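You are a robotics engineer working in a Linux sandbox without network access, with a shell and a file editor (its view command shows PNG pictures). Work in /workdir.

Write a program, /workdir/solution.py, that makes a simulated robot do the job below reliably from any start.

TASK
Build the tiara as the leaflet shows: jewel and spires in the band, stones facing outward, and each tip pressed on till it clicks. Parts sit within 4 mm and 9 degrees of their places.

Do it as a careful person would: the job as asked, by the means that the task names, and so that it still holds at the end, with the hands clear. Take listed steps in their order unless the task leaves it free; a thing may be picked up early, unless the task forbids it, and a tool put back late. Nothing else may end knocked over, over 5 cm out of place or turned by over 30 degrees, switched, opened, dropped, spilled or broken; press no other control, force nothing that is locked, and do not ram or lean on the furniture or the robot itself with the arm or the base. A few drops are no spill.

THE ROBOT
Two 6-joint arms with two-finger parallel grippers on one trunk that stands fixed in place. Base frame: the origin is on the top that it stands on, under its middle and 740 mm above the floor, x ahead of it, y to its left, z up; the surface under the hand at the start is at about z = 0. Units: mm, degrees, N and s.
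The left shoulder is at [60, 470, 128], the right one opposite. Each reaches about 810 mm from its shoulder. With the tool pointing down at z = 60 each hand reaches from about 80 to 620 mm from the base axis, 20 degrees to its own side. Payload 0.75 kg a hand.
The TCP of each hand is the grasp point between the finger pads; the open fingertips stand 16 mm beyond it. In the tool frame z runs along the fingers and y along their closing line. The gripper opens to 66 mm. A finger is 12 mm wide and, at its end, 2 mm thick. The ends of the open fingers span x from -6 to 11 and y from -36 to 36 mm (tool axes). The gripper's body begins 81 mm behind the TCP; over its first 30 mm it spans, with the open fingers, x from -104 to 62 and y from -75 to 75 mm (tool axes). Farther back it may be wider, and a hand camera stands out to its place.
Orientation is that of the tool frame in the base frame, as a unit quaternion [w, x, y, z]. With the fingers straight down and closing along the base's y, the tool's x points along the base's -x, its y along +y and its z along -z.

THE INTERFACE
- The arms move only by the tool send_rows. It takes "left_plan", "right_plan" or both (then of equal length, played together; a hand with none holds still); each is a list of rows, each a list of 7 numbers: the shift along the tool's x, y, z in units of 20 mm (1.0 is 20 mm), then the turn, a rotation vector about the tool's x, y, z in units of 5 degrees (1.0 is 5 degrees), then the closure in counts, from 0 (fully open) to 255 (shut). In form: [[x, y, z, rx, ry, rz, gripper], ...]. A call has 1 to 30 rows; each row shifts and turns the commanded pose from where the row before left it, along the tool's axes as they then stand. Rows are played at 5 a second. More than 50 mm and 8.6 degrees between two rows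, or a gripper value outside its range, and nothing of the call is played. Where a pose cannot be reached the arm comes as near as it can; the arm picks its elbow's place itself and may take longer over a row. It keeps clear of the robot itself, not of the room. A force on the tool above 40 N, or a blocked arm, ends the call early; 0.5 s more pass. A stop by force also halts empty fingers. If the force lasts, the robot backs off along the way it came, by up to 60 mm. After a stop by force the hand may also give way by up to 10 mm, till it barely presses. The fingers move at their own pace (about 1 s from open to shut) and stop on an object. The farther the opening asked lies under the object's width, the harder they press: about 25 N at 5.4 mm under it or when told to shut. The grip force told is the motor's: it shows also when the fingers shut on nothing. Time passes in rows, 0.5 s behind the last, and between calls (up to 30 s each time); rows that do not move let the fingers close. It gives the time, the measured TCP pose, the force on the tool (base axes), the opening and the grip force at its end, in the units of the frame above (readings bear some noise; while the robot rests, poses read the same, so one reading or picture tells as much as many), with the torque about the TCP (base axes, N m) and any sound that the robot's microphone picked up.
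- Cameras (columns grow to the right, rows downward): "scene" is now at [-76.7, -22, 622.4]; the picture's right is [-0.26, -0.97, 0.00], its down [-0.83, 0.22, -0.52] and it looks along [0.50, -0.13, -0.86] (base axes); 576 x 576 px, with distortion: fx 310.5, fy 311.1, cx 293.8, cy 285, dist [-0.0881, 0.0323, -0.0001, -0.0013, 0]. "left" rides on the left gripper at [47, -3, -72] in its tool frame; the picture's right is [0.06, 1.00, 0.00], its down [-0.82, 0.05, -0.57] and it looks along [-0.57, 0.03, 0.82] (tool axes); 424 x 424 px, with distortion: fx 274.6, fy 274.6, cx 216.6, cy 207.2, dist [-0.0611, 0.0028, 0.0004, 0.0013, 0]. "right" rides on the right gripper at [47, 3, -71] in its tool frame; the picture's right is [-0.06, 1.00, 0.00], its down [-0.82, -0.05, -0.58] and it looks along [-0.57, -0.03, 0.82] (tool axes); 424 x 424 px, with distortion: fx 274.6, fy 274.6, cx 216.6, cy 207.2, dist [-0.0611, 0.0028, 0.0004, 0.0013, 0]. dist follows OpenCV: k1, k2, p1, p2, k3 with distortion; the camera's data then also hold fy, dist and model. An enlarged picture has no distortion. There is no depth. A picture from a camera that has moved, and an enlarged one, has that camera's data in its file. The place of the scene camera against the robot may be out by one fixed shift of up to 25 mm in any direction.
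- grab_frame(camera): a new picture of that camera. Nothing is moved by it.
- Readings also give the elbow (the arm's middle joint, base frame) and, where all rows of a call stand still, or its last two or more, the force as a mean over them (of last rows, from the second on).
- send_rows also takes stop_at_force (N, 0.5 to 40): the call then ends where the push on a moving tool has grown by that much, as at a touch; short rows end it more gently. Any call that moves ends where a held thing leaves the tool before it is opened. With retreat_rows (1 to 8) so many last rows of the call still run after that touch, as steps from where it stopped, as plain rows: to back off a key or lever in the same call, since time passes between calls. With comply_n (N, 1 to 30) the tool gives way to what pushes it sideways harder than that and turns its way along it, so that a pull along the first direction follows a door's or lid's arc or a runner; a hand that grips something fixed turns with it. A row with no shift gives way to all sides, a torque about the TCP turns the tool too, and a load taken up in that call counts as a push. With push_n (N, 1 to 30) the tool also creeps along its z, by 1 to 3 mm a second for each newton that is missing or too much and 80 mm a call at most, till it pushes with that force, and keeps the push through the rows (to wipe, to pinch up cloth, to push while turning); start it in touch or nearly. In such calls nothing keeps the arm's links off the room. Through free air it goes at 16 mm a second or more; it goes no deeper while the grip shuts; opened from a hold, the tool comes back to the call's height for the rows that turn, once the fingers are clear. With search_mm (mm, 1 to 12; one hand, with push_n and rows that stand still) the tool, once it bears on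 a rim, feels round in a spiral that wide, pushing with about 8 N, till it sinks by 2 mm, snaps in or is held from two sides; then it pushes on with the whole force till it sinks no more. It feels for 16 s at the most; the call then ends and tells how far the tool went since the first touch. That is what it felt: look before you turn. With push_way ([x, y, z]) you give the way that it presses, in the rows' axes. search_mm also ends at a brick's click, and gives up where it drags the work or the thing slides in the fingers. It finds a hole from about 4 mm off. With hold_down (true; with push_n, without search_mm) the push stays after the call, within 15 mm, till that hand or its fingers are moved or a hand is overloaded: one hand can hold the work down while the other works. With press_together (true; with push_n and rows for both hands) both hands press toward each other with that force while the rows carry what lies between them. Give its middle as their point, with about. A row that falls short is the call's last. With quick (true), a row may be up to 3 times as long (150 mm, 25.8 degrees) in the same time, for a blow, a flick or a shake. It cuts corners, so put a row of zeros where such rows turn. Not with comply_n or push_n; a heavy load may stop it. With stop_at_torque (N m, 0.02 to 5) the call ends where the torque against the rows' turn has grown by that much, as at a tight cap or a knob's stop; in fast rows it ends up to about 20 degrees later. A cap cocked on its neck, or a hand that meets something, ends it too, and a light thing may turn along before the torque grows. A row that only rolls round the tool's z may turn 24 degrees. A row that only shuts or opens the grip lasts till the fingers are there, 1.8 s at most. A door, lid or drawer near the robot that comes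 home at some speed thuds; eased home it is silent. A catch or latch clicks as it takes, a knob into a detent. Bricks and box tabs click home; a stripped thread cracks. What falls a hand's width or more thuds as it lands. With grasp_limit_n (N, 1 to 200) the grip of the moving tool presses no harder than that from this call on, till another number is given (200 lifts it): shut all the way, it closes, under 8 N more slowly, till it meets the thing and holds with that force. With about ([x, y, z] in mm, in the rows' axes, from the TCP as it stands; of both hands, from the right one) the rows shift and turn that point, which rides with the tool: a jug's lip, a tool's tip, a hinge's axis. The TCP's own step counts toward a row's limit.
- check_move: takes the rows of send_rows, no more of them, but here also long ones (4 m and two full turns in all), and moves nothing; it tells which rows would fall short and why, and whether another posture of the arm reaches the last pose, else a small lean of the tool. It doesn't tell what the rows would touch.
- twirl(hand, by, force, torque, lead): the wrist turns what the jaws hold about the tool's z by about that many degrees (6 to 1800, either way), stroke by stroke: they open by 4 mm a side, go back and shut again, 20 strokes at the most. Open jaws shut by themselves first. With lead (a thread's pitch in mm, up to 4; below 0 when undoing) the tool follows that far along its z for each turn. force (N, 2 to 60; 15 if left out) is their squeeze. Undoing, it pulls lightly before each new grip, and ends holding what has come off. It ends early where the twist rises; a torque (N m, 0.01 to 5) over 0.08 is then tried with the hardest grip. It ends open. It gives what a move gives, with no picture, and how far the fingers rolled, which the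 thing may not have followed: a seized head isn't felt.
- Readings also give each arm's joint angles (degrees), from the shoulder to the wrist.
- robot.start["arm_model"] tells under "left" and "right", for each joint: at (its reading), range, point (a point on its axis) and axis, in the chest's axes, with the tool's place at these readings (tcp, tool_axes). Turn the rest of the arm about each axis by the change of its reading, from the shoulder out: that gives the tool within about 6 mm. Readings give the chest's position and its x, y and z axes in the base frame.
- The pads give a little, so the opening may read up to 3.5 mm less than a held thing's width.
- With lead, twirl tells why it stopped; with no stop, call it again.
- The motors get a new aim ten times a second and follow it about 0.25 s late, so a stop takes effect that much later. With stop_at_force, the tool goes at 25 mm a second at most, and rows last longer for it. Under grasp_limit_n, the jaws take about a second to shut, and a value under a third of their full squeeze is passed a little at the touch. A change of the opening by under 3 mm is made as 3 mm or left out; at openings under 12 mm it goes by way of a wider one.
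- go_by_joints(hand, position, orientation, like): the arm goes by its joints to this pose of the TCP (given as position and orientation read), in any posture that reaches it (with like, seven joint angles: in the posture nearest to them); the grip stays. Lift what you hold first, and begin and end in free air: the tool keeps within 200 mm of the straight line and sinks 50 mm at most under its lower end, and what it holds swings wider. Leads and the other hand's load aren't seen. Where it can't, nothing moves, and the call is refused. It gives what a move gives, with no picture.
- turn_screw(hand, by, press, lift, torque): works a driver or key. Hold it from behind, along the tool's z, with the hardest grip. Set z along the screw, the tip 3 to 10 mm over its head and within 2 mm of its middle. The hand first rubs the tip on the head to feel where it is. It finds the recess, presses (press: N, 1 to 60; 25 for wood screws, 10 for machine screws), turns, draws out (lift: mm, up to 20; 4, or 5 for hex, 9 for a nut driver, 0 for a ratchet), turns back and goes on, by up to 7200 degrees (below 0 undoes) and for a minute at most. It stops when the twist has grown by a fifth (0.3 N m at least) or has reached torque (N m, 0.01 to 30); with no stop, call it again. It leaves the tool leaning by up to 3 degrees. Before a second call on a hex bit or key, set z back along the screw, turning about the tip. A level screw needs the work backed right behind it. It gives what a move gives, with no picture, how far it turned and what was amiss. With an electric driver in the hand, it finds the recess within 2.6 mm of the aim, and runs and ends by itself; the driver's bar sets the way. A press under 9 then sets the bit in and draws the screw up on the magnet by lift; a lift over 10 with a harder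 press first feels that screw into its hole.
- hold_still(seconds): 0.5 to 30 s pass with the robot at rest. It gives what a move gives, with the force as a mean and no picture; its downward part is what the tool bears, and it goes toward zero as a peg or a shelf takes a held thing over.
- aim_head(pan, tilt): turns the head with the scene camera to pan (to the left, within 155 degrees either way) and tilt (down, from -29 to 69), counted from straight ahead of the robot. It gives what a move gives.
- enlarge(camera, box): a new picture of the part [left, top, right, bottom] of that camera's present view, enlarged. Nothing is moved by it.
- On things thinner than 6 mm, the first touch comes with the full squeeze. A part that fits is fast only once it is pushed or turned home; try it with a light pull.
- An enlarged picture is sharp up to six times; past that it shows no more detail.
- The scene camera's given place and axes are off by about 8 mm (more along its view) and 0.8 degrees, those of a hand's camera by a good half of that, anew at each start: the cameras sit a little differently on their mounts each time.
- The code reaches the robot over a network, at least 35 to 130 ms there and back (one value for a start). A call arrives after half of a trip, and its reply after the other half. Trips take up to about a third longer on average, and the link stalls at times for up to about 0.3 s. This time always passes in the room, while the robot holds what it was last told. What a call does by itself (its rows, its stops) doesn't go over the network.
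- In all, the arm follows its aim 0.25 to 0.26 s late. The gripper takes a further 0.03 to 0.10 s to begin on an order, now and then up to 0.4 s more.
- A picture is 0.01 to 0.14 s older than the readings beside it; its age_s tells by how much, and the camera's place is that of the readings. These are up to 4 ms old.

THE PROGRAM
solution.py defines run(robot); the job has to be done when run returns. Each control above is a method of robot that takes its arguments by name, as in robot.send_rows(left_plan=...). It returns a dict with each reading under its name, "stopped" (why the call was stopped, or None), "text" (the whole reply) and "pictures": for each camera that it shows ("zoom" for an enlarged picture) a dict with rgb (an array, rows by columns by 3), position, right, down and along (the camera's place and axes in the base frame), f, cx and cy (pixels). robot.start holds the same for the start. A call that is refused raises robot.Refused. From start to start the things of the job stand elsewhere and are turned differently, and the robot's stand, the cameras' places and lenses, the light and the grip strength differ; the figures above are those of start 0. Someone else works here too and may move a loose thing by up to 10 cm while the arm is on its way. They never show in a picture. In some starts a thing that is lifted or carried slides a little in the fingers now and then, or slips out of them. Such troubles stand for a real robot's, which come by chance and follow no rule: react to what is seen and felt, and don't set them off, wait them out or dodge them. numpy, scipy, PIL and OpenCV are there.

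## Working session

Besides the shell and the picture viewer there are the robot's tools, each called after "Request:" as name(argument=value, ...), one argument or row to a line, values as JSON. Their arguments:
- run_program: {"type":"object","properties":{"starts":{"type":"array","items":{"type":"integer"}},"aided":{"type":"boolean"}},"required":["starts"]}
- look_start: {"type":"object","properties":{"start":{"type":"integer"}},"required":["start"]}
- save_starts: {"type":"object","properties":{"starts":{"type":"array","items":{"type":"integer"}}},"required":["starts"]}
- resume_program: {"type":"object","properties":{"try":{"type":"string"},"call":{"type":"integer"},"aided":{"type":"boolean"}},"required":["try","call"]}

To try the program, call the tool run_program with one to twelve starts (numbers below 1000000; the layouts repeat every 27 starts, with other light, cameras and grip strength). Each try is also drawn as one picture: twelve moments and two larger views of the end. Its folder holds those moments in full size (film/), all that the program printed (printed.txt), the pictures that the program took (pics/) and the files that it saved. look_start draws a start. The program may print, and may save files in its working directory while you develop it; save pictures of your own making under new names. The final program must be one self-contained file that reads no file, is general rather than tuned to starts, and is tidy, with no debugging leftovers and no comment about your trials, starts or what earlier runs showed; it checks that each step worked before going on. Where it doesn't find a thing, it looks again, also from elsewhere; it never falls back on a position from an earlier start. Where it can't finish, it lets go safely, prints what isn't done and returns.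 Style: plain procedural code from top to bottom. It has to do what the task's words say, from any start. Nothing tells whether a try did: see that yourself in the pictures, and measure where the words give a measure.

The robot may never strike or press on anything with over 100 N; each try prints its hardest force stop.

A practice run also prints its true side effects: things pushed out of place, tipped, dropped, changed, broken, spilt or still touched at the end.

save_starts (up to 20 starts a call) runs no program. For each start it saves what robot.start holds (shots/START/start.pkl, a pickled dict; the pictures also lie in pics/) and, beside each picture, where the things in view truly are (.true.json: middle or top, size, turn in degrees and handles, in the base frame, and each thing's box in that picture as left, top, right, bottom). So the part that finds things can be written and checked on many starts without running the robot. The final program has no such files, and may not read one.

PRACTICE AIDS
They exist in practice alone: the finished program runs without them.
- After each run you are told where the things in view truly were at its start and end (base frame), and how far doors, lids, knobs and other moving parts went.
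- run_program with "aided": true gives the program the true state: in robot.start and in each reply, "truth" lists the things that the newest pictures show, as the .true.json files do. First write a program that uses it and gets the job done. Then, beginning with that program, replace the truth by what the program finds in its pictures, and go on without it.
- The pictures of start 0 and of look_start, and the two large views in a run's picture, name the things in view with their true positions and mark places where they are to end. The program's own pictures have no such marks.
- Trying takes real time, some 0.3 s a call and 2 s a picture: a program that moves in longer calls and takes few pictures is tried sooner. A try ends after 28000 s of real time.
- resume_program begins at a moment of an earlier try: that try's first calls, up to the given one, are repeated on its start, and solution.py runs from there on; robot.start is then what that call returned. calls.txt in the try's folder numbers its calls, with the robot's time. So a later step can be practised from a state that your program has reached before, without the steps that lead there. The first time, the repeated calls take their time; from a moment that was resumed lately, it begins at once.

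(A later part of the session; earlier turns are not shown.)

```bash
cd /workdir; cat src/60_move.py src/65_plan.py src/70_setup.py
```

```text
# ---------------------------------------------------------------- moving

RAISES = [(0, 0), (-7, -9), (-16, 0), (0, -20), (-24, -24)]
ROOM = 14.0
JOINT_LEVERS = np.array([9, 9, 7, 4, 4, 2])


def moving_things(cell, arm, q, opening=None):
    things = limbs(arm, q, opening)
    if arm.load:
        change = things[4].pose @ arm.hold @ inverse(arm.load.pose)
        things += [thing(part.name, change @ part.pose) for part in with_guests(cell, arm.load)]
    return things


def feasible(cell, arm, target, cloud, opening=None, margin=10.0):
    """Joint readings for this pose of the tool, if it is in easy reach and clear by the margin."""
    q = nominal_joints(arm, target)
    if q is None or joint_room(q) < 0:
        return None
    q = joints_for(arm, target, q)
    if q is None or clearance(cell, moving_things(cell, arm, q, opening), cloud, margin) < margin:
        return None
    return q


def way_is_free(cell, arm, start, end, cloud, margin):
    """Whether the straight way in joint space keeps clear by the margin."""
    shares = np.linspace(0, 1, int(np.abs(end - start) @ JOINT_LEVERS / 22) + 3)[1:-1]
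    return all(clearance(cell, moving_things(cell, arm, start + share * (end - start)), cloud, margin) >= margin
               for share in sorted(shares, key=lambda share: share * len(shares) * 0.618 % 1))


def way_up(cell, arm, q, cloud):
    """Joint readings straight up from q till the arm is well clear, and the room that it has there."""
    path, room = [], []
    while q is not None and len(path) < 8 and max(room, default=0) < ROOM:
        path.append(q)
        room.append(clearance(cell, moving_things(cell, arm, q), cloud, ROOM))
        q = joints_for(arm, raised(tool_of(arm, q), 15), q)
        q = q if q is not None and joint_room(q) > -8 else None
    return path[:np.argmax(room) + 1], max(room)


def route(cell, arm, start, goal, cloud, margin):
    """Joint readings that lead from start to goal, raising the arm on the way as far as need be."""
    if way_is_free(cell, arm, start, goal, cloud, margin):
        return [goal]
    lifted = [joints_for(arm, raised(tool_of(arm, q), rise), q) for q in (start, goal) for rise in (0, 35, 75, 125)]
    vias = [q + [0, shoulder, elbow, 0, 0, 0] for q in lifted if q is not None for shoulder, elbow in RAISES]
    nodes = [start, goal] + [q for q in vias if joint_room(q) > -8
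                             and clearance(cell, moving_things(cell, arm, q), cloud, ROOM) >= ROOM]
    lengths = np.abs(np.array(nodes)[:, None] - nodes) @ JOINT_LEVERS + 40
    checked = set()
    while True:
        following = dijkstra(lengths, indices=1, return_predecessors=True)[1]
        if following[0] < 0:
            raise Trouble('no free way for the %s arm' % arm.name)
        path = [0]
        while path[-1] != 1:
            i, j = path[-1], following[path[-1]]
            if (i, j) not in checked and not way_is_free(cell, arm, nodes[i], nodes[j], cloud, margin):
                lengths[i, j] = lengths[j, i] = 0
                break
            checked.add((i, j))
            path.append(j)
        else:
            return [nodes[i] for i in path[1:]]


def travel(cell, arm, target, opening=None):
    """Takes the tool straight up till it is clear, over by a free way, and straight down to the target."""
    goal = joints_for(arm, target)
    if goal is None:
        raise Trouble('the %s arm is at the end of its reach' % arm.name)
    align_aim(cell, arm)
    cloud = obstacles(cell, arm)
    up, room_here = way_up(cell, arm, arm.q, cloud)
    if opening is not None and abs(opening - arm.opening) > 3:
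        if len(up) > 1:
            follow(cell, arm, up[1:], 8)
        set_grip(cell, arm, opening)
        up, room_here = way_up(cell, arm, arm.q, cloud)
    down, room_there = way_up(cell, arm, goal, cloud)
    over = route(cell, arm, up[-1], down[-1], cloud, min(room_here, room_there) - 3)
    follow(cell, arm, up[1:] + over + down[-2::-1], [8] * len(up[1:]) + [32] * len(over) + [8] * len(down[1:]))


def glide(cell, arm, target, stride=5.0, free=True, push=0.0):
    """Takes the tool along a straight line to the target."""
    path, here, q = [], tool_of(arm), arm.q
    gap = gap_between(here, target)
    for share in np.linspace(0, 1, int(np.abs(gap).max() / 15) + 2)[1:]:
        q = joints_for(arm, nudged(here, gap * share), q)
        if q is None:
            raise Trouble('the %s arm is at the end of its reach' % arm.name)
        path.append(q)
    follow(cell, arm, path, stride, free=free, push=push)


def home_in(cell, arm, target, point, tolerance, tries=6):
    """Corrects the tool's pose till this point of it is within the tolerance. Gives the error that is left."""
    for attempt in range(tries + 1):
        miss = carry(target, point) - carry(tool_of(arm), point)
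        if np.linalg.norm(miss) < tolerance * (1 + attempt / 8) or attempt == tries:
            note('home_in', attempt, miss)  #DBG
            return miss
        glide(cell, arm, target)


def set_grip(cell, arm, opening):
    play(cell, arm, [arm.aim], opening)


def facing(arm, point, azimuth, lean, distance, above=0.2):
    """The tool's pose from which its camera sees the point at this distance, this far above the picture's middle."""
    tool = tool_pose((0, 0, 0), azimuth, lean)
    return shifted(tool, point - carry(tool @ arm.mount, unit([0, -above, 1]) * distance))


def park(cell, arm):
    """Takes the arm out of the way, to where its camera watches the band."""
    band = cell.mats[BAND_MAT][:3, 3]
    cloud = obstacles(cell, arm)
    for x, z, lean in ((330, 190, 20), (350, 190, 8), (350, 230, 0), (310, 260, 0)):
        position = np.array([x, 340 if arm is cell.left else -440, z])
        target = tool_pose(position, azimuth_of(position - band), lean)
        q = feasible(cell, arm, target, cloud, FULL_OPENING)
        if q is not None:
            if np.abs(q - arm.q).max() > 2:
                travel(cell, arm, target, FULL_OPENING)
                loosen_mats(cell, (2, 0.2, 0.2))
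                calibrate(cell, look(cell, arm, band, 330))
            return
    raise Trouble('no place to park the %s arm' % arm.name)


def look_from_all(cell, point, span):
    """Enlarged pictures of the point from every camera that faces it."""
    views = []
    for arm in (*cell.arms, None):
        p = carry(inverse(camera_pose(cell, arm)), point)
        if np.abs(p[:2]).max() < 0.72 * p[2] or arm is None:
            views.append(look(cell, arm, point, span))
    return views


# ---------------------------------------------------------------- choosing grasps
# A grasp is the tool's pose in the part's frame, with the opening on the way in, a merit of its own,
# how much deeper the fingers may sink if the table lets them, and the limit of their squeeze in newtons.
# Ease tells how well a pose of the tool suits fine work: it runs up to EASY, and below zero it won't do.

EASY = 5.0
BAND_ROOM = 112.0
FULL_SQUEEZE = 200
PAD = np.array([3.55, 0, 12.7])
SPINS = [pose(turn=Z * angle) for angle in range(0, 360, 15)]


def grasp_at(point, azimuth, lean, opening, merit, touch=PAD, sink=0.0, squeeze=FULL_SQUEEZE):
    return Record(tool=tool_pose(point, azimuth, lean) @ pose(-touch), opening=opening, merit=merit, sink=sink,
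                  squeeze=squeeze)


def edge_grasps(part):
    """Light grasps by the edges for a flat part that lies: the fingers' lower corners go down beside it.

    Slanting fingers hold only where it is widest; elsewhere they would wedge it out.
    """
    up, blade = np.sign(part.pose[2, 0]), HEIGHTS[part.name] - PIN - 13.8
    slanting, square = (35, 45, 55, 62, 75, 90, 110, 130), (75, 90, 105)
    stations = [(26, 24.8, 0, slanting)] if part.name == 'front jewel' else \
        [(13.8 + 0.39 * blade, 21, 0, slanting), (13.8 + 0.7 * blade, 16, -2.5, square)]
    return [grasp_at((up * (5 * abs(np.cos(slant * RAD)) - 1), 0, z - 3.5 * np.sin(2 * slant * RAD)),
                     90 - 90 * up * side, side * slant, width + room, merit + room / 8 + min(slant, 180 - slant) / 40,
                     FINGER_END, 2.0, 7)
            for z, width, merit, slants in stations + [(6, 9.2, -1.5, square)] for side in (1, -1) for room in (10, 6)
            for slant in slants]


def grasps_for(part):
    if part.name == 'band':
        walls = [(22 * k, 72, 5, -abs(abs(k) - 2) / 8) for k in (-4, -3, -2, -1, 1, 2, 3, 4)] + \
            [(azimuth, 73.5, 3.5, -2) for azimuth in (-111, 111)]
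        return [grasp_at(radius * heading(azimuth) + z * Z, azimuth + side, lean, opening,
                         merit + opening / 20 - abs(lean) / 30, FINGER_END)
                for azimuth, radius, z, merit in walls for side in (90, -90) for lean in (0, 20, -20, 35, -35)
                for opening in (26, 17)]
    if part.name in TIPS:
        return [grasp_at(Z * HEAD, azimuth, sign * lean, opening, sign * 0.3 + opening / 6 - abs(lean - 20) / 60)
                for azimuth, sign in ((0, 1), (180, -1)) for opening in (24, 19)
                for lean in (0, 15, 25, 35, 45, 52, 60, 75, 90, 105, 120, 135, 150)]
    if abs(part.pose[2, 2]) < 0.8:
        return edge_grasps(part)
    stations = [((2.5, 0, 27), 22, 0)] if part.name == 'front jewel' else \
        [(Z * (HEIGHTS[part.name] - depth), 16, merit) for depth, merit in ((23, 1), (16, 0))]
    return [grasp_at(point, side, lean, opening, merit - abs(lean - 20) / 25)
            for point, opening, merit in stations for side in (90, -90) for lean in (-35, -20, 0, 15, 25, 35, 45, 55)]


def tight_grasps():
    """Grasps for a tip that is hemmed in: by the very ends of the fingers, off its middle, or by its two ends."""
    across = [grasp_at((0, aside, HEAD + along), azimuth, sign * lean, 20,
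                       0.6 * depth - abs(along) / 6 - abs(aside) / 4, FINGER_END - Z * depth)
              for azimuth, sign in ((0, 1), (180, -1)) for lean in (0, 30, 60, 75, 90, 105, 120, 150)
              for depth in (0.3, 1.6) for aside in (0, -2, 2) for along in (0, -4.5, 4.5)]
    ends = [Record(tool=pose(Z * (8.3 + aside), X * side) @ pose(Z * depth - FINGER_END),
                   opening=opening, merit=0.6 * depth - 1.5 + opening / 20, sink=0.0, squeeze=FULL_SQUEEZE)
            for side in (90, -90) for depth in (1.2, 2.8) for opening in (28, 22) for aside in (0, -1, 1)]
    return across + ends


def alike_poses(part, at):
    """The poses in which the part looks as it does in this one."""
    if part.name not in TIPS:
        return [at]
    level = frame(at[:3, 3], Z + X / 100, at[:3, 2]) if abs(at[2, 2]) < 0.98 else frame(at[:3, 3], X, at[:3, 2])
    return [level @ spin for spin in SPINS]


def reach_ease(arm, target):
    """The ease of the joints at this pose of the tool and a little above it."""
    if target[2, 2] > -0.45 or abs(target[2, 1]) > 0.52:
        return -1.0
    ease = EASY - 6 * max(abs(target[2, 1]) - 0.05, 0) - 5 * max(target[2, 2] + 0.9, 0)
    for rise in (0, 30):
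        q = nominal_joints(arm, raised(target, rise))
        if q is None:
            return -1.0
        ease = min(ease, (joint_room(q) - 2) / 3, (q[2] - 22) / 10, (q[4] - 12) / 7)
    return ease


def best_pose(cell, arm, places, grasp, cloud, least):
    """Of these poses of the part, the one where the grasp is easiest, as (ease, pose), if that is over least."""
    best = (least, None)
    for ease, k in sorted(((reach_ease(arm, at @ grasp.tool), k) for k, at in enumerate(places)), reverse=True):
        if ease <= best[0] + 0.2 * (best[1] is not None):
            break
        q = joints_for(arm, places[k] @ grasp.tool)
        if q is not None:
            body = limbs(arm, q, grasp.opening)
            ease = min(ease, 2 * clearance(cell, body[:2], cloud, 2) + 1.5)
            if ease > best[0]:
                ease = min(ease, (clearance(cell, body[2:], cloud, 16) - 4) / 2)
            if ease > best[0]:
                above = joints_for(arm, raised(places[k] @ grasp.tool, 36), q)
                ease = -1 if above is None else min(ease, (wall_room(cell, arm, above) - 6) / 2)
            if ease > best[0]:
                best = (ease, places[k])
    return best


def plan_move(cell, part, goals, least=0.3, grasps=None):
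    """The best way for an arm to take the part to one of the goals, or None. After setbacks it varies its choice."""
    best = None
    starts = alike_poses(part, part.pose)
    goals = [at for goal in goals for at in alike_poses(part, goal)]
    cloud = cloud_of(others_than(cell, part))
    around = np.vstack([cloud, cloud_of(with_guests(cell, part)[1:])])
    grasps = grasps or grasps_for(part)
    for arm in cell.arms[::-1]:
        whims = np.random.default_rng([cell.setbacks, len(arm.name)]).normal(size=len(grasps))
        merits = [grasp.merit for grasp in grasps] + whims * 0.6 * np.clip(cell.setbacks - 1, 0, 2)
        for k in np.argsort(-merits):
            need = max(least, best.worth - merits[k] + 0.05) if best else least
            if need >= EASY:
                break
            at_start, start = best_pose(cell, arm, starts, grasps[k], around, need)
            at_goal, goal = (0, None) if start is None else best_pose(cell, arm, goals, grasps[k], cloud, need)
            if goal is not None:
                ease = min(at_start, at_goal)
                best = Record(part=part, arm=arm, grasp=grasps[k], start=start, goal=goal, ease=ease,
                              worth=ease + merits[k])
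    return best


def loose(cell, name):
    return [part for part in cell.parts if part.name == name and part.socket is None and not part.missing]


def built_in(cell, name, socket):
    return next((part for part in cell.parts if part.name == name and part.socket == socket and not part.missing), None)


def seat_in(cell, socket):
    return cell.band.pose @ SOCKETS[socket] @ pose(Z * SEAT)


def seat_on(spire):
    return spire.pose @ pose(Z * (HEIGHTS[spire.name] - PIN))


def worth(plan):
    return plan.worth if plan else -9.0


def plan_insertion(cell, name, socket):
    """Plans for the part that suits this socket best, with an eye to its twin and the opposite socket."""
    parts = loose(cell, name)
    plans = [plan_move(cell, part, [seat_in(cell, socket)]) for part in parts]
    if len(parts) == 2 and all(plans):
        twins = [worth(plan_move(cell, part, [seat_in(cell, -socket)])) for part in parts[::-1]]
        return plans[np.argmax(np.minimum([plan.worth for plan in plans], twins))]
    return max(plans, key=worth, default=None)


def ease_of_building(cell, at):
    """How easily the jewel and the spires that are still loose could be put in, with the band at this pose."""
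    copies = {id(part): Record(**vars(part)) for part in cell.parts
              if part.name not in TIPS or part.host is not None}
    for part in copies.values():
        part.host = copies.get(id(part.host), part.host)
    trial = Record(**vars(cell) | {'parts': list(copies.values()), 'band': copies[id(cell.band)]})
    put(trial, trial.band, at)
    eases = [EASY]
    for name, socket in INSERTIONS:
        if not built_in(trial, name, socket):
            plan = plan_insertion(trial, name, socket)
            eases.append(plan.ease if plan else -1)
            if plan:
                plan.part.pose, plan.part.socket = plan.goal, socket
    return min(eases) + np.mean(eases) / 2


def free_spots(cell, part, middle, span):
    """A few level places near the middle where the part can be put down with room around it."""
    radius = HEIGHTS[part.name] / 2 + 8
    spots = table_spots(cell, middle, span, 10)
    rims = np.array([spots + radius * heading(azimuth) for azimuth in range(0, 360, 45)])
    spots = spots[(np.ptp(ground(cell, rims), axis=0) == 0)
                  & np.all([distance_to(wall, rims).min(0) > 15 for wall in cell.walls], axis=0)
                  & (np.linalg.norm(spots - cell.site[:3, 3], axis=1) > BAND_ROOM + radius)]
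    room = cKDTree(cloud_of(others_than(cell, part))[:, :2]).query(spots[:, :2])[0]
    merits = np.minimum(room, radius + 16) - 0.08 * np.linalg.norm(spots - middle, axis=1) - 99 * (room < radius)
    chosen = []
    for spot in spots[np.argsort(-merits)]:
        if len(chosen) < 3 and all(np.linalg.norm(spot - other) > 2 * radius for other in chosen):
            chosen.append(spot)
    return chosen


def plan_standing_up(cell, part):
    """Plans to put a flat part that lies into a free holder."""
    seats = [holder.pose @ pose(Z * HOLDER_SEAT, Z * turn) for holder in free_holders(cell) for turn in (0, 180)]
    return plan_move(cell, part, seats, 0.3 if part.laid_out else 1.2)


def plan_laying_flat(cell, part):
    """Plans to put a flat part down so that it can be stood up from there."""
    now, handy = part.pose, []
    rests = [lying(cell, part.name, spot, azimuth, now[2, 0] > 0).pose
             for spot in free_spots(cell, part, cell.mats[SPIRE_MAT][:3, 3] * [0.8, 1, 0] - 60 * Y, 620)
             for azimuth in range(0, 360, 40)]
    for part.pose in rests:
        plan = plan_standing_up(cell, part)
        if plan and plan.ease > 1.8:
            handy.append(part.pose)
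    part.pose = now
    return plan_move(cell, part, handy, 1.0) or plan_move(cell, part, handy + rests, 0.05)


def plan_laying_out(cell, tip):
    """Plans to put a tip down where it is easy to take, if possible so that it can go on a spire from there."""
    spots = free_spots(cell, tip, cell.right.links[0][:3, 3] * [1, 1, 0] + 300 * heading(27), 340)
    tilt = np.arccos(np.clip(tip.pose[2, 2], -1, 1)) / RAD
    cloud, slanted = cloud_of(others_than(cell, tip)), grasp_at(Z * HEAD, 0, 45, 24, 0)
    if tilt < 45:
        handy = [at_rest(cell, tip.name, spot, 0, 0).pose for spot in spots]
    else:
        flat = [at_rest(cell, tip.name, spot, 90, azimuth).pose for spot in spots for azimuth in range(0, 360, 30)]
        handy = [at for at in flat if best_pose(cell, cell.right, alike_poses(tip, at), slanted, cloud, 2.5)[0] > 2.5]
    anyhow = [at_rest(cell, tip.name, spot, tilt, azimuth).pose
              for spot in spots[:1] + free_spots(cell, tip, 230 * X, 300)[:1] for azimuth in range(0, 360, 60)]
    return (plan_move(cell, tip, handy, 1.5) or plan_move(cell, tip, handy[:4] + anyhow[:6], 1.5)
            or plan_move(cell, tip, handy[:2] + anyhow, 0.05, grasps_for(tip) + tight_grasps()))


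# ---------------------------------------------------------------- getting ready

# Views of the mats for each arm: mat, point on it, the tool's azimuth and lean.
SURVEY = {
    'right': [(BAND_MAT, (-40, -90), 180, 0), (BAND_MAT, (-60, 80), 150, -15), (TIP_MAT, (-70, 20), 90, -10),
              (BAND_MAT, (0, -90), -20, -20), (BAND_MAT, (-70, -60), -60, 10), (SPIRE_MAT, (-20, -70), -90, 25),
              (BAND_MAT, (-60, 20), -120, 20)],
    'left': [(SPIRE_MAT, (-40, -70), 180, 0), (SPIRE_MAT, (-60, -20), -150, -15), (SPIRE_MAT, (-70, 60), -90, -10),
             (SPIRE_MAT, (0, 0), 20, -20), (SPIRE_MAT, (-70, -60), 60, 10), (BAND_MAT, (-20, 60), 90, 25),
             (SPIRE_MAT, (-60, 40), 120, 20)]}


def calibrate_fingers(cell, arm):
    """Updates the filter with where the arm's camera sees its open fingers. Tells whether it saw them well."""
    tool = tool_of(arm)
    corners = np.vstack(FINGER_SECTIONS[:2]) + Y * arm.opening / 2
    fingers = thing('fingers', tool, shape([corners, corners * [1, -1, 1]]))
    views = [look(cell, arm, carry(tool, (0, side * (arm.opening / 2 + 3), 8)), 36) for side in (1, -1)]
    for view in views:
        view.limbs = []
    if fit(views, fingers, [], freedom(tool, (1, 1, 1), (0.2, 0.2, 0.3)), 0.02) < 0.5:
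        return False
    miss = carry(inverse(tool) @ fingers.pose, FINGER_END) - FINGER_END
    lever = np.cross(np.eye(3), carry(inverse(arm.mount), FINGER_END)).T * RAD
    rates = np.zeros((3, len(cell.state)))
    rates[:, ERRORS_AT[arm.name]][:, -6:] = -arm.mount[:3, :3] @ np.hstack([np.eye(3), lever])
    gain = cell.covariance @ rates.T @ np.linalg.inv(rates @ cell.covariance @ rates.T + np.eye(3) * 0.12 ** 2)
    cell.covariance = cell.covariance - gain @ rates @ cell.covariance
    use_state(cell, cell.state + gain @ miss)
    return True


def survey(cell, arm):
    """Calibrates an arm and its camera from several views of the mats."""
    good, fingers_seen = 0, False
    for mat, (x, y), azimuth, lean in SURVEY[arm.name]:
        for aside in (0, -40, 40, -80, 80):
            target = facing(arm, carry(cell.mats[mat], (x, y + aside, 0)), azimuth, lean, 270)
            target[2, 3], target[0, 3] = max(target[2, 3], 160), min(target[0, 3], 330)
            if feasible(cell, arm, target, obstacles(cell, arm), margin=20) is not None:
                travel(cell, arm, target)
                good += calibrate(cell, look(cell, arm))
                fingers_seen = fingers_seen or good >= 4 and calibrate_fingers(cell, arm)
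                break
    park(cell, arm)
    if good < 3 or not (fingers_seen or calibrate_fingers(cell, arm)):
        raise Trouble('the %s arm could not be calibrated' % arm.name)


def find_workplace(cell):
    """Finds the mats and the room with the scene camera, turning the head if need be."""
    for aim in (None, (-22, 58), (-12, 52), (-30, 64)):
        if aim:
            cell.robot.aim_head(pan=aim[0], tilt=aim[1])
            cell.scene_given = picture_pose(cell.robot.grab_frame(camera='scene')['pictures']['scene'])
        start_filter(cell)
        if find_mats(cell):
            for mat in range(3):
                calibrate(cell, look(cell, None, cell.mats[mat][:3, 3], 330))
            if find_room(cell):
                return
    raise Trouble('the mats and the leaflet were not found')


def get_ready(cell):
    """Clears the scene camera's view, finds the mats and the room, and calibrates all three cameras."""
    for arm, y in ((cell.left, 400), (cell.right, -410)):
        path = [arm.q - [0, 7, 0, 0, 0, 0], joints_for(arm, tool_pose((310, y, 240), 180))]
        follow(cell, arm, path, 32, FULL_OPENING, free=False)
    find_workplace(cell)
    cell.fixtures = [thing('holder', np.eye(4)) for _ in HOLDERS] + [thing('peg', np.eye(4)) for _ in PEGS]
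    for arm in cell.arms:
        lay_out_mats(cell)
        cell.parts = [thing(SPIRES[0], holder.pose) for holder in free_holders(cell)]      # stand-ins, to keep clear of
        survey(cell, arm)
        find_room(cell)
    cell.band = thing('band', NOWHERE)
    cell.band.missing = True
    cell.parts = [cell.band] + [thing(name, NOWHERE) for name, _ in INSERTIONS]
```

```bash
cd /workdir; cat src/80_work.py src/90_main.py
```

```text
# ---------------------------------------------------------------- taking and putting down

def holding(arm):
    return arm.grip == 255 and arm.opening > 1.2


def come_over(cell, planner):
    """Brings a hand over the part that the planner chooses, and checks the plan from there. Gives the plan."""
    for _ in range(4):
        plan = planner()
        if plan is None:
            return None
        arm, part, grasp = plan.arm, plan.part, plan.grasp
        note('PLAN', part.name, arm.name, 'ease %.1f' % plan.ease, 'opening', grasp.opening, 'lean', [int(np.arccos(-(t @ grasp.tool)[2, 2]) / RAD) for t in (plan.start, plan.goal)], plan.start[:3, 3], plan.goal[:3, 3])  #DBG
        park(cell, other_arm(cell, arm))
        travel(cell, arm, raised(plan.start @ grasp.tool, 30), grasp.opening + 8)
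        if not find_again(cell, part, carry(plan.start @ grasp.tool, PAD)):
            raise Trouble('the %s is not where it was' % part.name)
        start = min(alike_poses(part, part.pose), key=lambda at: np.abs(gap_between(at, plan.start)[3:]).max())
        cloud = cloud_of(others_than(cell, part))
        if np.abs(gap_between(start, plan.start)).max() < 14 and \
                best_pose(cell, arm, [start], grasp, cloud, min(plan.ease / 2, 1))[1] is not None:
            part.pose = plan.start = start
            return plan
    raise Trouble('the %s is hard to make out' % part.name)


def grip(cell, plan):
    """Lowers the open fingers round the part and shuts them."""
    arm, part = plan.arm, plan.part
    target = plan.start @ plan.grasp.tool
    ends = cloud_of(limbs(arm, joints_for(arm, target), plan.grasp.opening)[:2])
    target = raised(target, -np.clip((ends[:, 2] - ground(cell, ends)).min() - 0.3, 0, plan.grasp.sink))
    set_grip(cell, arm, plan.grasp.opening)
    glide(cell, arm, raised(target, 13))
    home_in(cell, arm, raised(target, 13), PAD, 0.9, 3)
    for _ in range(3):
        glide(cell, arm, target, 3, free=False)
        miss = np.linalg.norm(carry(tool_of(arm), PAD) - carry(target, PAD))
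        if miss < 1.1:
            break
    state('at grasp', cell, arm, target)  #DBG
    if miss > 3.5:
        raise Trouble('the fingers did not get round the %s' % part.name)
    play(cell, arm, [arm.aim] * 7, 0, grasp_limit_n=plan.grasp.squeeze)
    state('shut', cell, arm, target)  #DBG
    if not holding(arm):
        cell.duds.append(carry(part.pose, part.shape.middle))
        raise Trouble('the fingers missed the %s' % part.name)
    arm.load, arm.hold = part, inverse(target) @ part.pose
    arm.hold[[0, 2], 3] = (inverse(tool_of(arm)) @ part.pose)[[0, 2], 3]
    arm.taken = Record(host=part.host, pose=part.pose, tool=tool_of(arm))
    part.host, part.close_ups = None, []


def take(cell, plan):
    """Grips the part and lifts it."""
    grip(cell, plan)
    glide(cell, plan.arm, raised(tool_of(plan.arm), 24), 4, free=False)
    follow_load(cell, plan.arm)


def follow_load(cell, arm):
    """Notes where the load has got to."""
    if not holding(arm):
        raise Trouble('the %s slipped out of the fingers' % arm.load.name)
    put(cell, arm.load, tool_of(arm) @ arm.hold)


def release(cell, arm, host, at):
    """Lets go of the load, which stays at this pose on the host, and takes the fingers straight up."""
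    part = arm.load
    follow_load(cell, arm)
    set_grip(cell, arm, arm.opening + 8.5)
    top = carry(part.pose, part.shape.points)[:, 2].max()
    arm.load, part.host = None, host
    put(cell, part, at)
    glide(cell, arm, raised(tool_of(arm), max(top + 12 - carry(tool_of(arm), PAD)[2], 12)), free=False)


def put_down(cell, arm, goal):
    """Sets the load down on the table or on a mat."""
    travel(cell, arm, raised(goal, 22) @ inverse(arm.hold))
    follow_load(cell, arm)
    glide(cell, arm, raised(goal, 6) @ inverse(arm.hold))
    glide(cell, arm, raised(goal, -0.5) @ inverse(arm.hold), 2, free=False)
    state('put down', cell, arm, goal @ inverse(arm.hold))  #DBG
    release(cell, arm, None, goal)


def lay_out(cell, part):
    """Takes a loose part to a handy place."""
    DBG.tag = 'lay out'  #DBG
    plan = come_over(cell, lambda: (plan_laying_out if part.name in TIPS else plan_laying_flat)(cell, part))
    if plan is None:
        raise OutOfReach('a %s lies where it cannot be gripped' % part.name)
    take(cell, plan)
    put_down(cell, plan.arm, plan.goal)
    part.laid_out = True


# ---------------------------------------------------------------- joining

def find_in_hand(cell, arm, views, guesses):
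    """Notes how the load sits in the fingers. Each guess is how far it has slid down, and a share of its leeway."""
    part, tool = arm.load, tool_of(arm)
    turns = (1.5, 4 if part.name in TIPS else 2, 1.5)
    spread = freedom(tool, (1, 0.4, 1), turns, carry(tool, PAD) - part.pose[:3, 3])
    trials = [thing(part.name, raised(part.pose, -drop)) for drop, _ in guesses]
    scores = [fit(views, trial, others_than(cell, part), spread * share, 0.04) - share / 100 - drop / 300
              for trial, (drop, share) in zip(trials, guesses)]
    if max(scores) < 0.3:
        raise Trouble('the %s is not held as it was' % part.name)
    part.pose = trials[np.argmax(scores)].pose
    arm.hold = inverse(tool) @ part.pose


def line_up(cell, arm, host, place, entry):
    """Holds the load just over its place on the host, going by pictures of both. Gives the tool's pose at that place.

    The place is given in the host's frame; entry is how far above it the load first meets the host.
    """
    goal = host.pose @ place @ inverse(arm.hold)
    if np.abs(gap_between(tool_of(arm), raised(goal, entry + 8))).max() > 8:
        travel(cell, arm, raised(goal, entry + 16))
    glide(cell, arm, raised(goal, entry + 8))
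    for turn in range(7):
        follow_load(cell, arm)
        views = look_from_all(cell, carry(host.pose @ place, Z * (entry + 3)), 64)
        spread = leeway(host, 1, 0.4) if host.name in SPIRES else \
            freedom(host.pose, (1.2, 1.2, 0.2), (0.05, 0.05, 0.6)) * (0.4 if turn else 1)
        if not refit(cell, views, host, spread, 0.3, 0.3):
            raise Trouble('the %s is not where it was' % host.name)
        for view in views:
            view.pose = view.pose @ pose((*-view.slip, 0))
        find_in_hand(cell, arm, views, [(0, 0.4), (0, 1.5), (4, 2)] if turn else [(0, 1), (0, 3), (4, 2), (9, 2)])
        goal = host.pose @ place @ inverse(arm.hold)
        miss, tilt = short_of(arm, goal), np.linalg.norm(gap_between(tool_of(arm), goal)[3:])
        note('line up', turn, miss, 'tilt %.1f' % tilt)  #DBG
        if turn and miss[2] < entry + 5.5 and np.hypot(*miss[:2]) < 0.6 + turn / 10 and tilt < 2 + turn / 2:
            break
        if np.hypot(*miss[:2]) + tilt / 3 < 4.5:
            glide(cell, arm, raised(goal, entry + 3.5))
            home_in(cell, arm, raised(goal, entry + 3.5), arm.hold[:3, 3], 0.5, 4)
        elif best_pose(cell, arm, [goal], Record(tool=np.eye(4), opening=arm.opening),
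                       obstacles(cell, arm), -0.9)[1] is None:
            raise Trouble('the %s has slid too far in the fingers' % arm.load.name)
        else:
            glide(cell, arm, raised(goal, entry + 8))
    return goal


def short_of(arm, goal):
    """Where the foot of the load is, against where it would be with the tool at the goal."""
    return carry(tool_of(arm), arm.hold[:3, 3]) - carry(goal, arm.hold[:3, 3])


def insert(cell, arm, host, place, entry):
    """Slides the tab of the load into a slot of the host and lets go."""
    for _ in range(5):
        goal = line_up(cell, arm, host, place, entry)
        glide(cell, arm, raised(goal, entry - 6), 2, free=False)
        state('entered', cell, arm, goal)  #DBG
        if short_of(arm, goal)[2] < entry - 2:
            for push, gap in ((0, 1.3), (5, 1.3), (10, 3)):
                glide(cell, arm, raised(goal, -1.2), 2, free=False, push=push)
                state('down %d' % push, cell, arm, goal)  #DBG
                if short_of(arm, goal)[2] < gap:
                    release(cell, arm, host, host.pose @ place)
                    return
        glide(cell, arm, raised(goal, entry + 10), 3, free=False)
    raise Trouble('the %s does not go into its slot' % arm.load.name)


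def put_in_holder(cell, arm, at):
    """Stands the load in the free holder that is at this pose, either way round."""
    holder = min(free_holders(cell), key=lambda each: np.linalg.norm(each.pose[:3, 3] - at[:3, 3]))
    place = pose(Z * HOLDER_SEAT, Z * 180 * (holder.pose[:3, 0] @ at[:3, 0] < 0))
    insert(cell, arm, holder, place, HOLDER_TOP - HOLDER_SEAT)


def press(cell, arm, goal, on_pin):
    """Sets the tip on the pin and presses it down, ever harder, till it clicks. Tells whether it is home."""
    cell.sounds, aside, height = '', np.zeros(3), min(PIN - 0.8, short_of(arm, goal)[2])
    for push in (0, *range(0, 45, 4)):
        glide(cell, arm, shifted(goal, aside + Z * height), 2, free=False, push=push)
        miss = short_of(arm, goal)
        note('press', '%.1f' % height, push, miss, 'F', arm.force, 'w', arm.opening)  #DBG
        if 'snap' in cell.sounds or 'click' in cell.sounds:
            return True
        if np.hypot(*miss[:2]) > 4 or miss[2] < -1.5 or not on_pin and push >= 20 and miss[2] > PIN - 1.2:
            return False
        height = min(height, miss[2] - 1.2)
        aside[:2] = np.clip(aside[:2] - 0.5 * miss[:2], -2.5, 2.5)
    return on_pin and miss[2] < 1.2


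def comes_along(cell, arm, spire, goal):
    """Lifts the tip a little, and tells whether the spire hangs on it."""
    tip, stood = arm.load, spire.pose
    rise = PIN + 4 - max(short_of(arm, goal)[2], 0)
    glide(cell, arm, raised(goal, PIN + 4), 2, free=False)
    follow_load(cell, arm)
    views = look_from_all(cell, tip.pose[:3, 3] - 15 * Z, 80)
    hanging, standing = thing(spire.name, raised(stood, rise)), thing(spire.name, stood)
    for trial, play_up in ((hanging, 1.5), (standing, 0.4)):
        fit(views, trial, others_than(cell, spire), freedom(stood, (1, 1, play_up), (2.5, 2.5, 1.5), Z * 7), 0.3)
    note('PULL', hanging.support, standing.support, hanging.pose[2, 3] - stood[2, 3])  #DBG
    return hanging.support > standing.support and hanging.pose[2, 3] > stood[2, 3] + 2.5


def press_on(cell, arm, spire, place, on_pin):
    """Presses the tip in the hand onto the spire's pin and lets go. Tells whether it is home."""
    goal = spire.pose @ place @ inverse(arm.hold)
    for _ in range(6):
        if not on_pin:
            goal = line_up(cell, arm, spire, place, PIN)
        home = press(cell, arm, goal, on_pin)
        if home or on_pin:
            glide(cell, arm, raised(goal, np.clip(short_of(arm, goal)[2], -1, PIN)), 3, free=False)
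            release(cell, arm, spire, spire.pose @ place)
            return home
        on_pin = comes_along(cell, arm, spire, goal)
    raise Trouble('the %s does not go onto its pin' % arm.load.name)


def sits_well(cell, part):
    """Whether the pictures show the part at the pose noted for it."""
    before = part.pose
    seen = refit(cell, look_at_part(cell, part), part, leeway(part, 1, 1.2), 0.3, 0.3)
    note('SITS', seen, gap_between(before, part.pose))  #DBG
    return seen and is_near(before, part.pose, 3.5, 7)


def stand_up(cell, part):
    """Puts a flat part that has fallen into a free holder, or else lays it down where that can be done."""
    DBG.tag = 'stand up'  #DBG
    plan = come_over(cell, lambda: plan_standing_up(cell, part))
    if plan is None:
        lay_out(cell, part)
    else:
        take(cell, plan)
        put_in_holder(cell, plan.arm, plan.goal)


def build_in(cell, name, socket):
    """Puts a jewel or a spire of this kind into this socket of the band."""
    for _ in range(4):
        DBG.tag = '%s %s' % (name, socket)  #DBG
        plan = come_over(cell, lambda: plan_insertion(cell, name, socket))
        fallen = [part for part in loose(cell, name) if part.host is None]
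        if plan:
            take(cell, plan)
            insert(cell, plan.arm, cell.band, SOCKETS[socket] @ pose(Z * SEAT), SOCKET_TOP - SEAT)
            if not sits_well(cell, plan.part):
                raise Trouble('the %s does not sit in its socket' % name)
            plan.part.socket = socket
            return
        if not fallen:
            break
        stand_up(cell, fallen[0])
    raise OutOfReach('no %s is within reach' % name)


def crown(cell, name, socket):
    """Presses a tip of this kind onto the spire in this socket."""
    spire = built_in(cell, SPIRES[abs(socket)], socket)
    for _ in range(4):
        perched = [tip for tip in loose(cell, name) if tip.host is spire]
        tips = perched or [tip for tip in loose(cell, name) if tip.host is None]
        if not tips:
            raise OutOfReach('no %s was found' % name)
        tip = max(tips, key=lambda tip: worth(plan_move(cell, tip, [seat_on(spire)])))
        DBG.tag = '%s %s' % (name, socket)  #DBG
        plan = come_over(cell, lambda: plan_move(cell, tip, [seat_on(spire)], 0.3 if perched or tip.laid_out else 2))
        if plan:
            (grip if perched else take)(cell, plan)
            spin = azimuth_of((inverse(spire.pose) @ (plan.start if perched else plan.goal))[:3, 0])
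            place = pose(Z * (HEIGHTS[spire.name] - PIN), Z * spin)
            if not press_on(cell, plan.arm, spire, place, bool(perched)):
                raise Trouble('the %s did not click' % name)
            if not sits_well(cell, tip):
                raise Trouble('the %s does not sit on its spire' % name)
            tip.socket = socket
            return
        if not perched:
            lay_out(cell, tip)
    raise OutOfReach('no way was found to put a %s on' % name)


# ---------------------------------------------------------------- the job

PATCHES = [np.array([x, y, 5.0]) for y in (160, -5, -170, -335, -500) for x in (150, 300, 450)]


def steps_left(cell, steps=INSERTIONS + PRESSINGS):
    return [step for step in steps if not built_in(cell, *step)]


def watch(cell, arm, point, distance, leans):
    """Takes the arm to where its camera faces the point. Tells whether there is such a place."""
    cloud, bearing = obstacles(cell, arm), azimuth_of(arm.links[0][:3, 3] - point)
    for lean in leans:
        for turn in (0, 40, -40, 90, -90, 150, -150):
            target = facing(arm, point, bearing + turn, lean, distance, 0.3)
            if feasible(cell, arm, target, cloud, FULL_OPENING, 20) is not None:
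                travel(cell, arm, target, FULL_OPENING)
                return True
    return False


def search(cell):
    """Pictures of the whole table from the hands' cameras. It ends with a hand near the band."""
    views = []
    for arm, patches in ((cell.left, PATCHES[:6]), (cell.right, PATCHES[6:])):
        for point in patches:
            if watch(cell, arm, point, 250, (-25, -10, 10)):
                views.append(look(cell, arm, point, 230))
        park(cell, arm)
    if not cell.band.missing:
        watch(cell, cell.right, cell.band.pose[:3, 3] + 50 * Z, 230, (20, 5, -10))
    return views


def follow_mats(cell):
    """Checks where the mats lie."""
    loosen_mats(cell, (3, 3, 3))
    if not all([calibrate(cell, look(cell, None, mat[:3, 3], 330)) for mat in cell.mats]):
        state, covariance = cell.state, cell.covariance
        loosen_mats(cell, (20, 20, 20))
        if not find_mats(cell):
            use_state(cell, state)
            cell.covariance = covariance
    lay_out_mats(cell)


def find_parts(cell, views):
    """Notes where all the parts are. Tells whether none is lacking."""
    if not find_band(cell, views):
        return False
    find_flat_parts(cell, views)
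    find_tips(cell, views)
    return not any(part.missing for part in cell.parts) and not any(lack_of(cell, name) for name in TIPS)


def take_stock(cell):
    """Looks at the whole table with the arms out of the way, and from elsewhere if a part is lacking."""
    DBG.tag = 'stock'  #DBG
    for arm in cell.arms:
        park(cell, arm)
    follow_mats(cell)
    views = [look(cell, None, point, 230) for point in PATCHES]
    if not find_parts(cell, views) or cell.setbacks in (2, 5):
        note('LACK', [p.name for p in cell.parts if p.missing], [lack_of(cell, name) for name in TIPS])  #DBG
        find_parts(cell, views + search(cell))
        note('LACK', [p.name for p in cell.parts if p.missing], [lack_of(cell, name) for name in TIPS])  #DBG
    if cell.band.missing:
        raise Trouble('the band was not found')


def choose_site(cell):
    """The pose of the band, flat on its mat, at which the tiara is easiest to build."""
    mat = cell.mats[BAND_MAT]
    sites = [pose(carry(mat, (x, y, 0.1)), Z * azimuth)
             for x, y in ((-18, 12), (8, 12), (-18, -12)) for azimuth in range(165, 256, 15)]
    return max(sites, key=lambda site: ease_of_building(cell, site))


def band_lies_well(cell):
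    """Whether the band lies flat, at its site or where the rest is about as easy to build."""
    band = cell.band
    flat = band.pose[2, 2] > 0.999 and np.ptp(ground(cell, cloud_of([band]))) == 0
    return flat and (is_near(band.pose, cell.site, 10, 8) or with_guests(cell, band)[1:]
                     and ease_of_building(cell, band.pose) > ease_of_building(cell, cell.site) - 1.5)


def set_up_band(cell):
    """Clears the band's site of loose parts, and sets the band there so that both arms can work on it."""
    note('SITE', cell.site[:3, 3], azimuth_of(cell.site[:3, 0]), ease_of_building(cell, cell.site))  #DBG
    for part in others_than(cell, cell.band):
        if part.name in TIPS + FLATS and part.host is None and not part.missing \
                and np.linalg.norm(carry(part.pose, part.shape.middle) - cell.site[:3, 3]) < BAND_ROOM:
            lay_out(cell, part)
    DBG.tag = 'band'  #DBG
    plan = come_over(cell, lambda: plan_move(cell, cell.band, [cell.site]))
    if plan is None:
        raise Trouble('the band cannot be moved to its mat')
    take(cell, plan)
    put_down(cell, plan.arm, plan.goal)
    park(cell, plan.arm)
    if not refit(cell, look_from_all(cell, cell.site[:3, 3], 230), cell.band,
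                 freedom(cell.site, (2, 2, 0.2), (0.1, 0.1, 2)), 0.3, 0.3):
        raise Trouble('the band is not where it was put')


def let_go(cell, arm):
    """Puts what the hand still holds back into its holder, or else down on the table."""
    part = arm.load
    if part is None:
        return
    if not holding(arm):
        arm.load, part.missing = None, True
        if part is not cell.band:
            put(cell, part, NOWHERE)
    elif arm.taken.host and arm.taken.host.name == 'holder':
        arm.taken.host = None
        put_in_holder(cell, arm, arm.taken.pose)
    else:
        at, cloud = arm.taken.tool @ arm.hold, obstacles(cell, arm)
        middle = carry(at, part.shape.middle)
        spots = [] if part is cell.band else [middle] + free_spots(cell, part, middle * [1, 1, 0], 400)
        goals = [raised(shifted(at, (spot - middle) * [1, 1, 0]), ground(cell, spot) - lowest(part, at))
                 for spot in spots]
        put_down(cell, arm, next((goal for goal in goals if feasible(
            cell, arm, raised(goal, 3) @ inverse(arm.hold), cloud, margin=0.5) is not None), arm.taken.pose))


def build(cell):
    """Puts in the jewel and the spires, or once they are in, presses the tips on, in the leaflet's order.

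    Only after several setbacks is a part that can't be got at put off till its neighbours are out of the way.
    """
    if cell.site is None:
        cell.site = choose_site(cell)
    if not band_lies_well(cell) and not (cell.setbacks >= 4 and cell.band.pose[2, 2] > 0.999):
        set_up_band(cell)
    in_order = cell.setbacks < 3
    for name, socket in steps_left(cell, INSERTIONS) or steps_left(cell):
        try:
            (crown if name in TIPS else build_in)(cell, name, socket)
            cell.setbacks = 0
        except OutOfReach:
            if in_order:
                raise
            cell.setbacks += 1


def withdraw(cell, arm):
    """Puts down what the hand holds and takes the arm out of the way."""
    for _ in range(3):
        try:
            let_go(cell, arm)
            park(cell, arm)
            return
        except (Trouble, cell.robot.Refused) as trouble:
            print('Setback: %s.' % trouble)
    print('The %s hand could not be taken clear.' % arm.name)


def run(robot):
    cell = Record(robot=robot, scene_given=picture_pose(robot.start['pictures']['scene']), band=None, site=None,
                  parts=[], walls=[], duds=[], sounds='', setbacks=0)
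    cell.left, cell.right = cell.arms = [make_arm(robot, 'left'), make_arm(robot, 'right')]
    restore(cell)  #DBG
    for _ in range(30):
        try:
            if cell.band is None:
                get_ready(cell)
            for arm in cell.arms:
                let_go(cell, arm)
            take_stock(cell)
            if not steps_left(cell) or cell.setbacks >= 8:
                break
            build(cell)
        except (Trouble, robot.Refused) as trouble:
            note('TROUBLE', trouble)  #DBG
            if cell.band: look_from_all(cell, carry(tool_of(cell.last), PAD), 90)  #DBG
            print('Setback: %s.' % trouble)
            cell.setbacks += 1
            if cell.setbacks > 11:
                break
    if cell.band is not None:
        for arm in cell.arms:
            withdraw(cell, arm)
    left = ['%s at socket %s' % step for step in steps_left(cell)]
    print('Not done: %s.' % ', '.join(left) if left else 'The tiara is built.')
```

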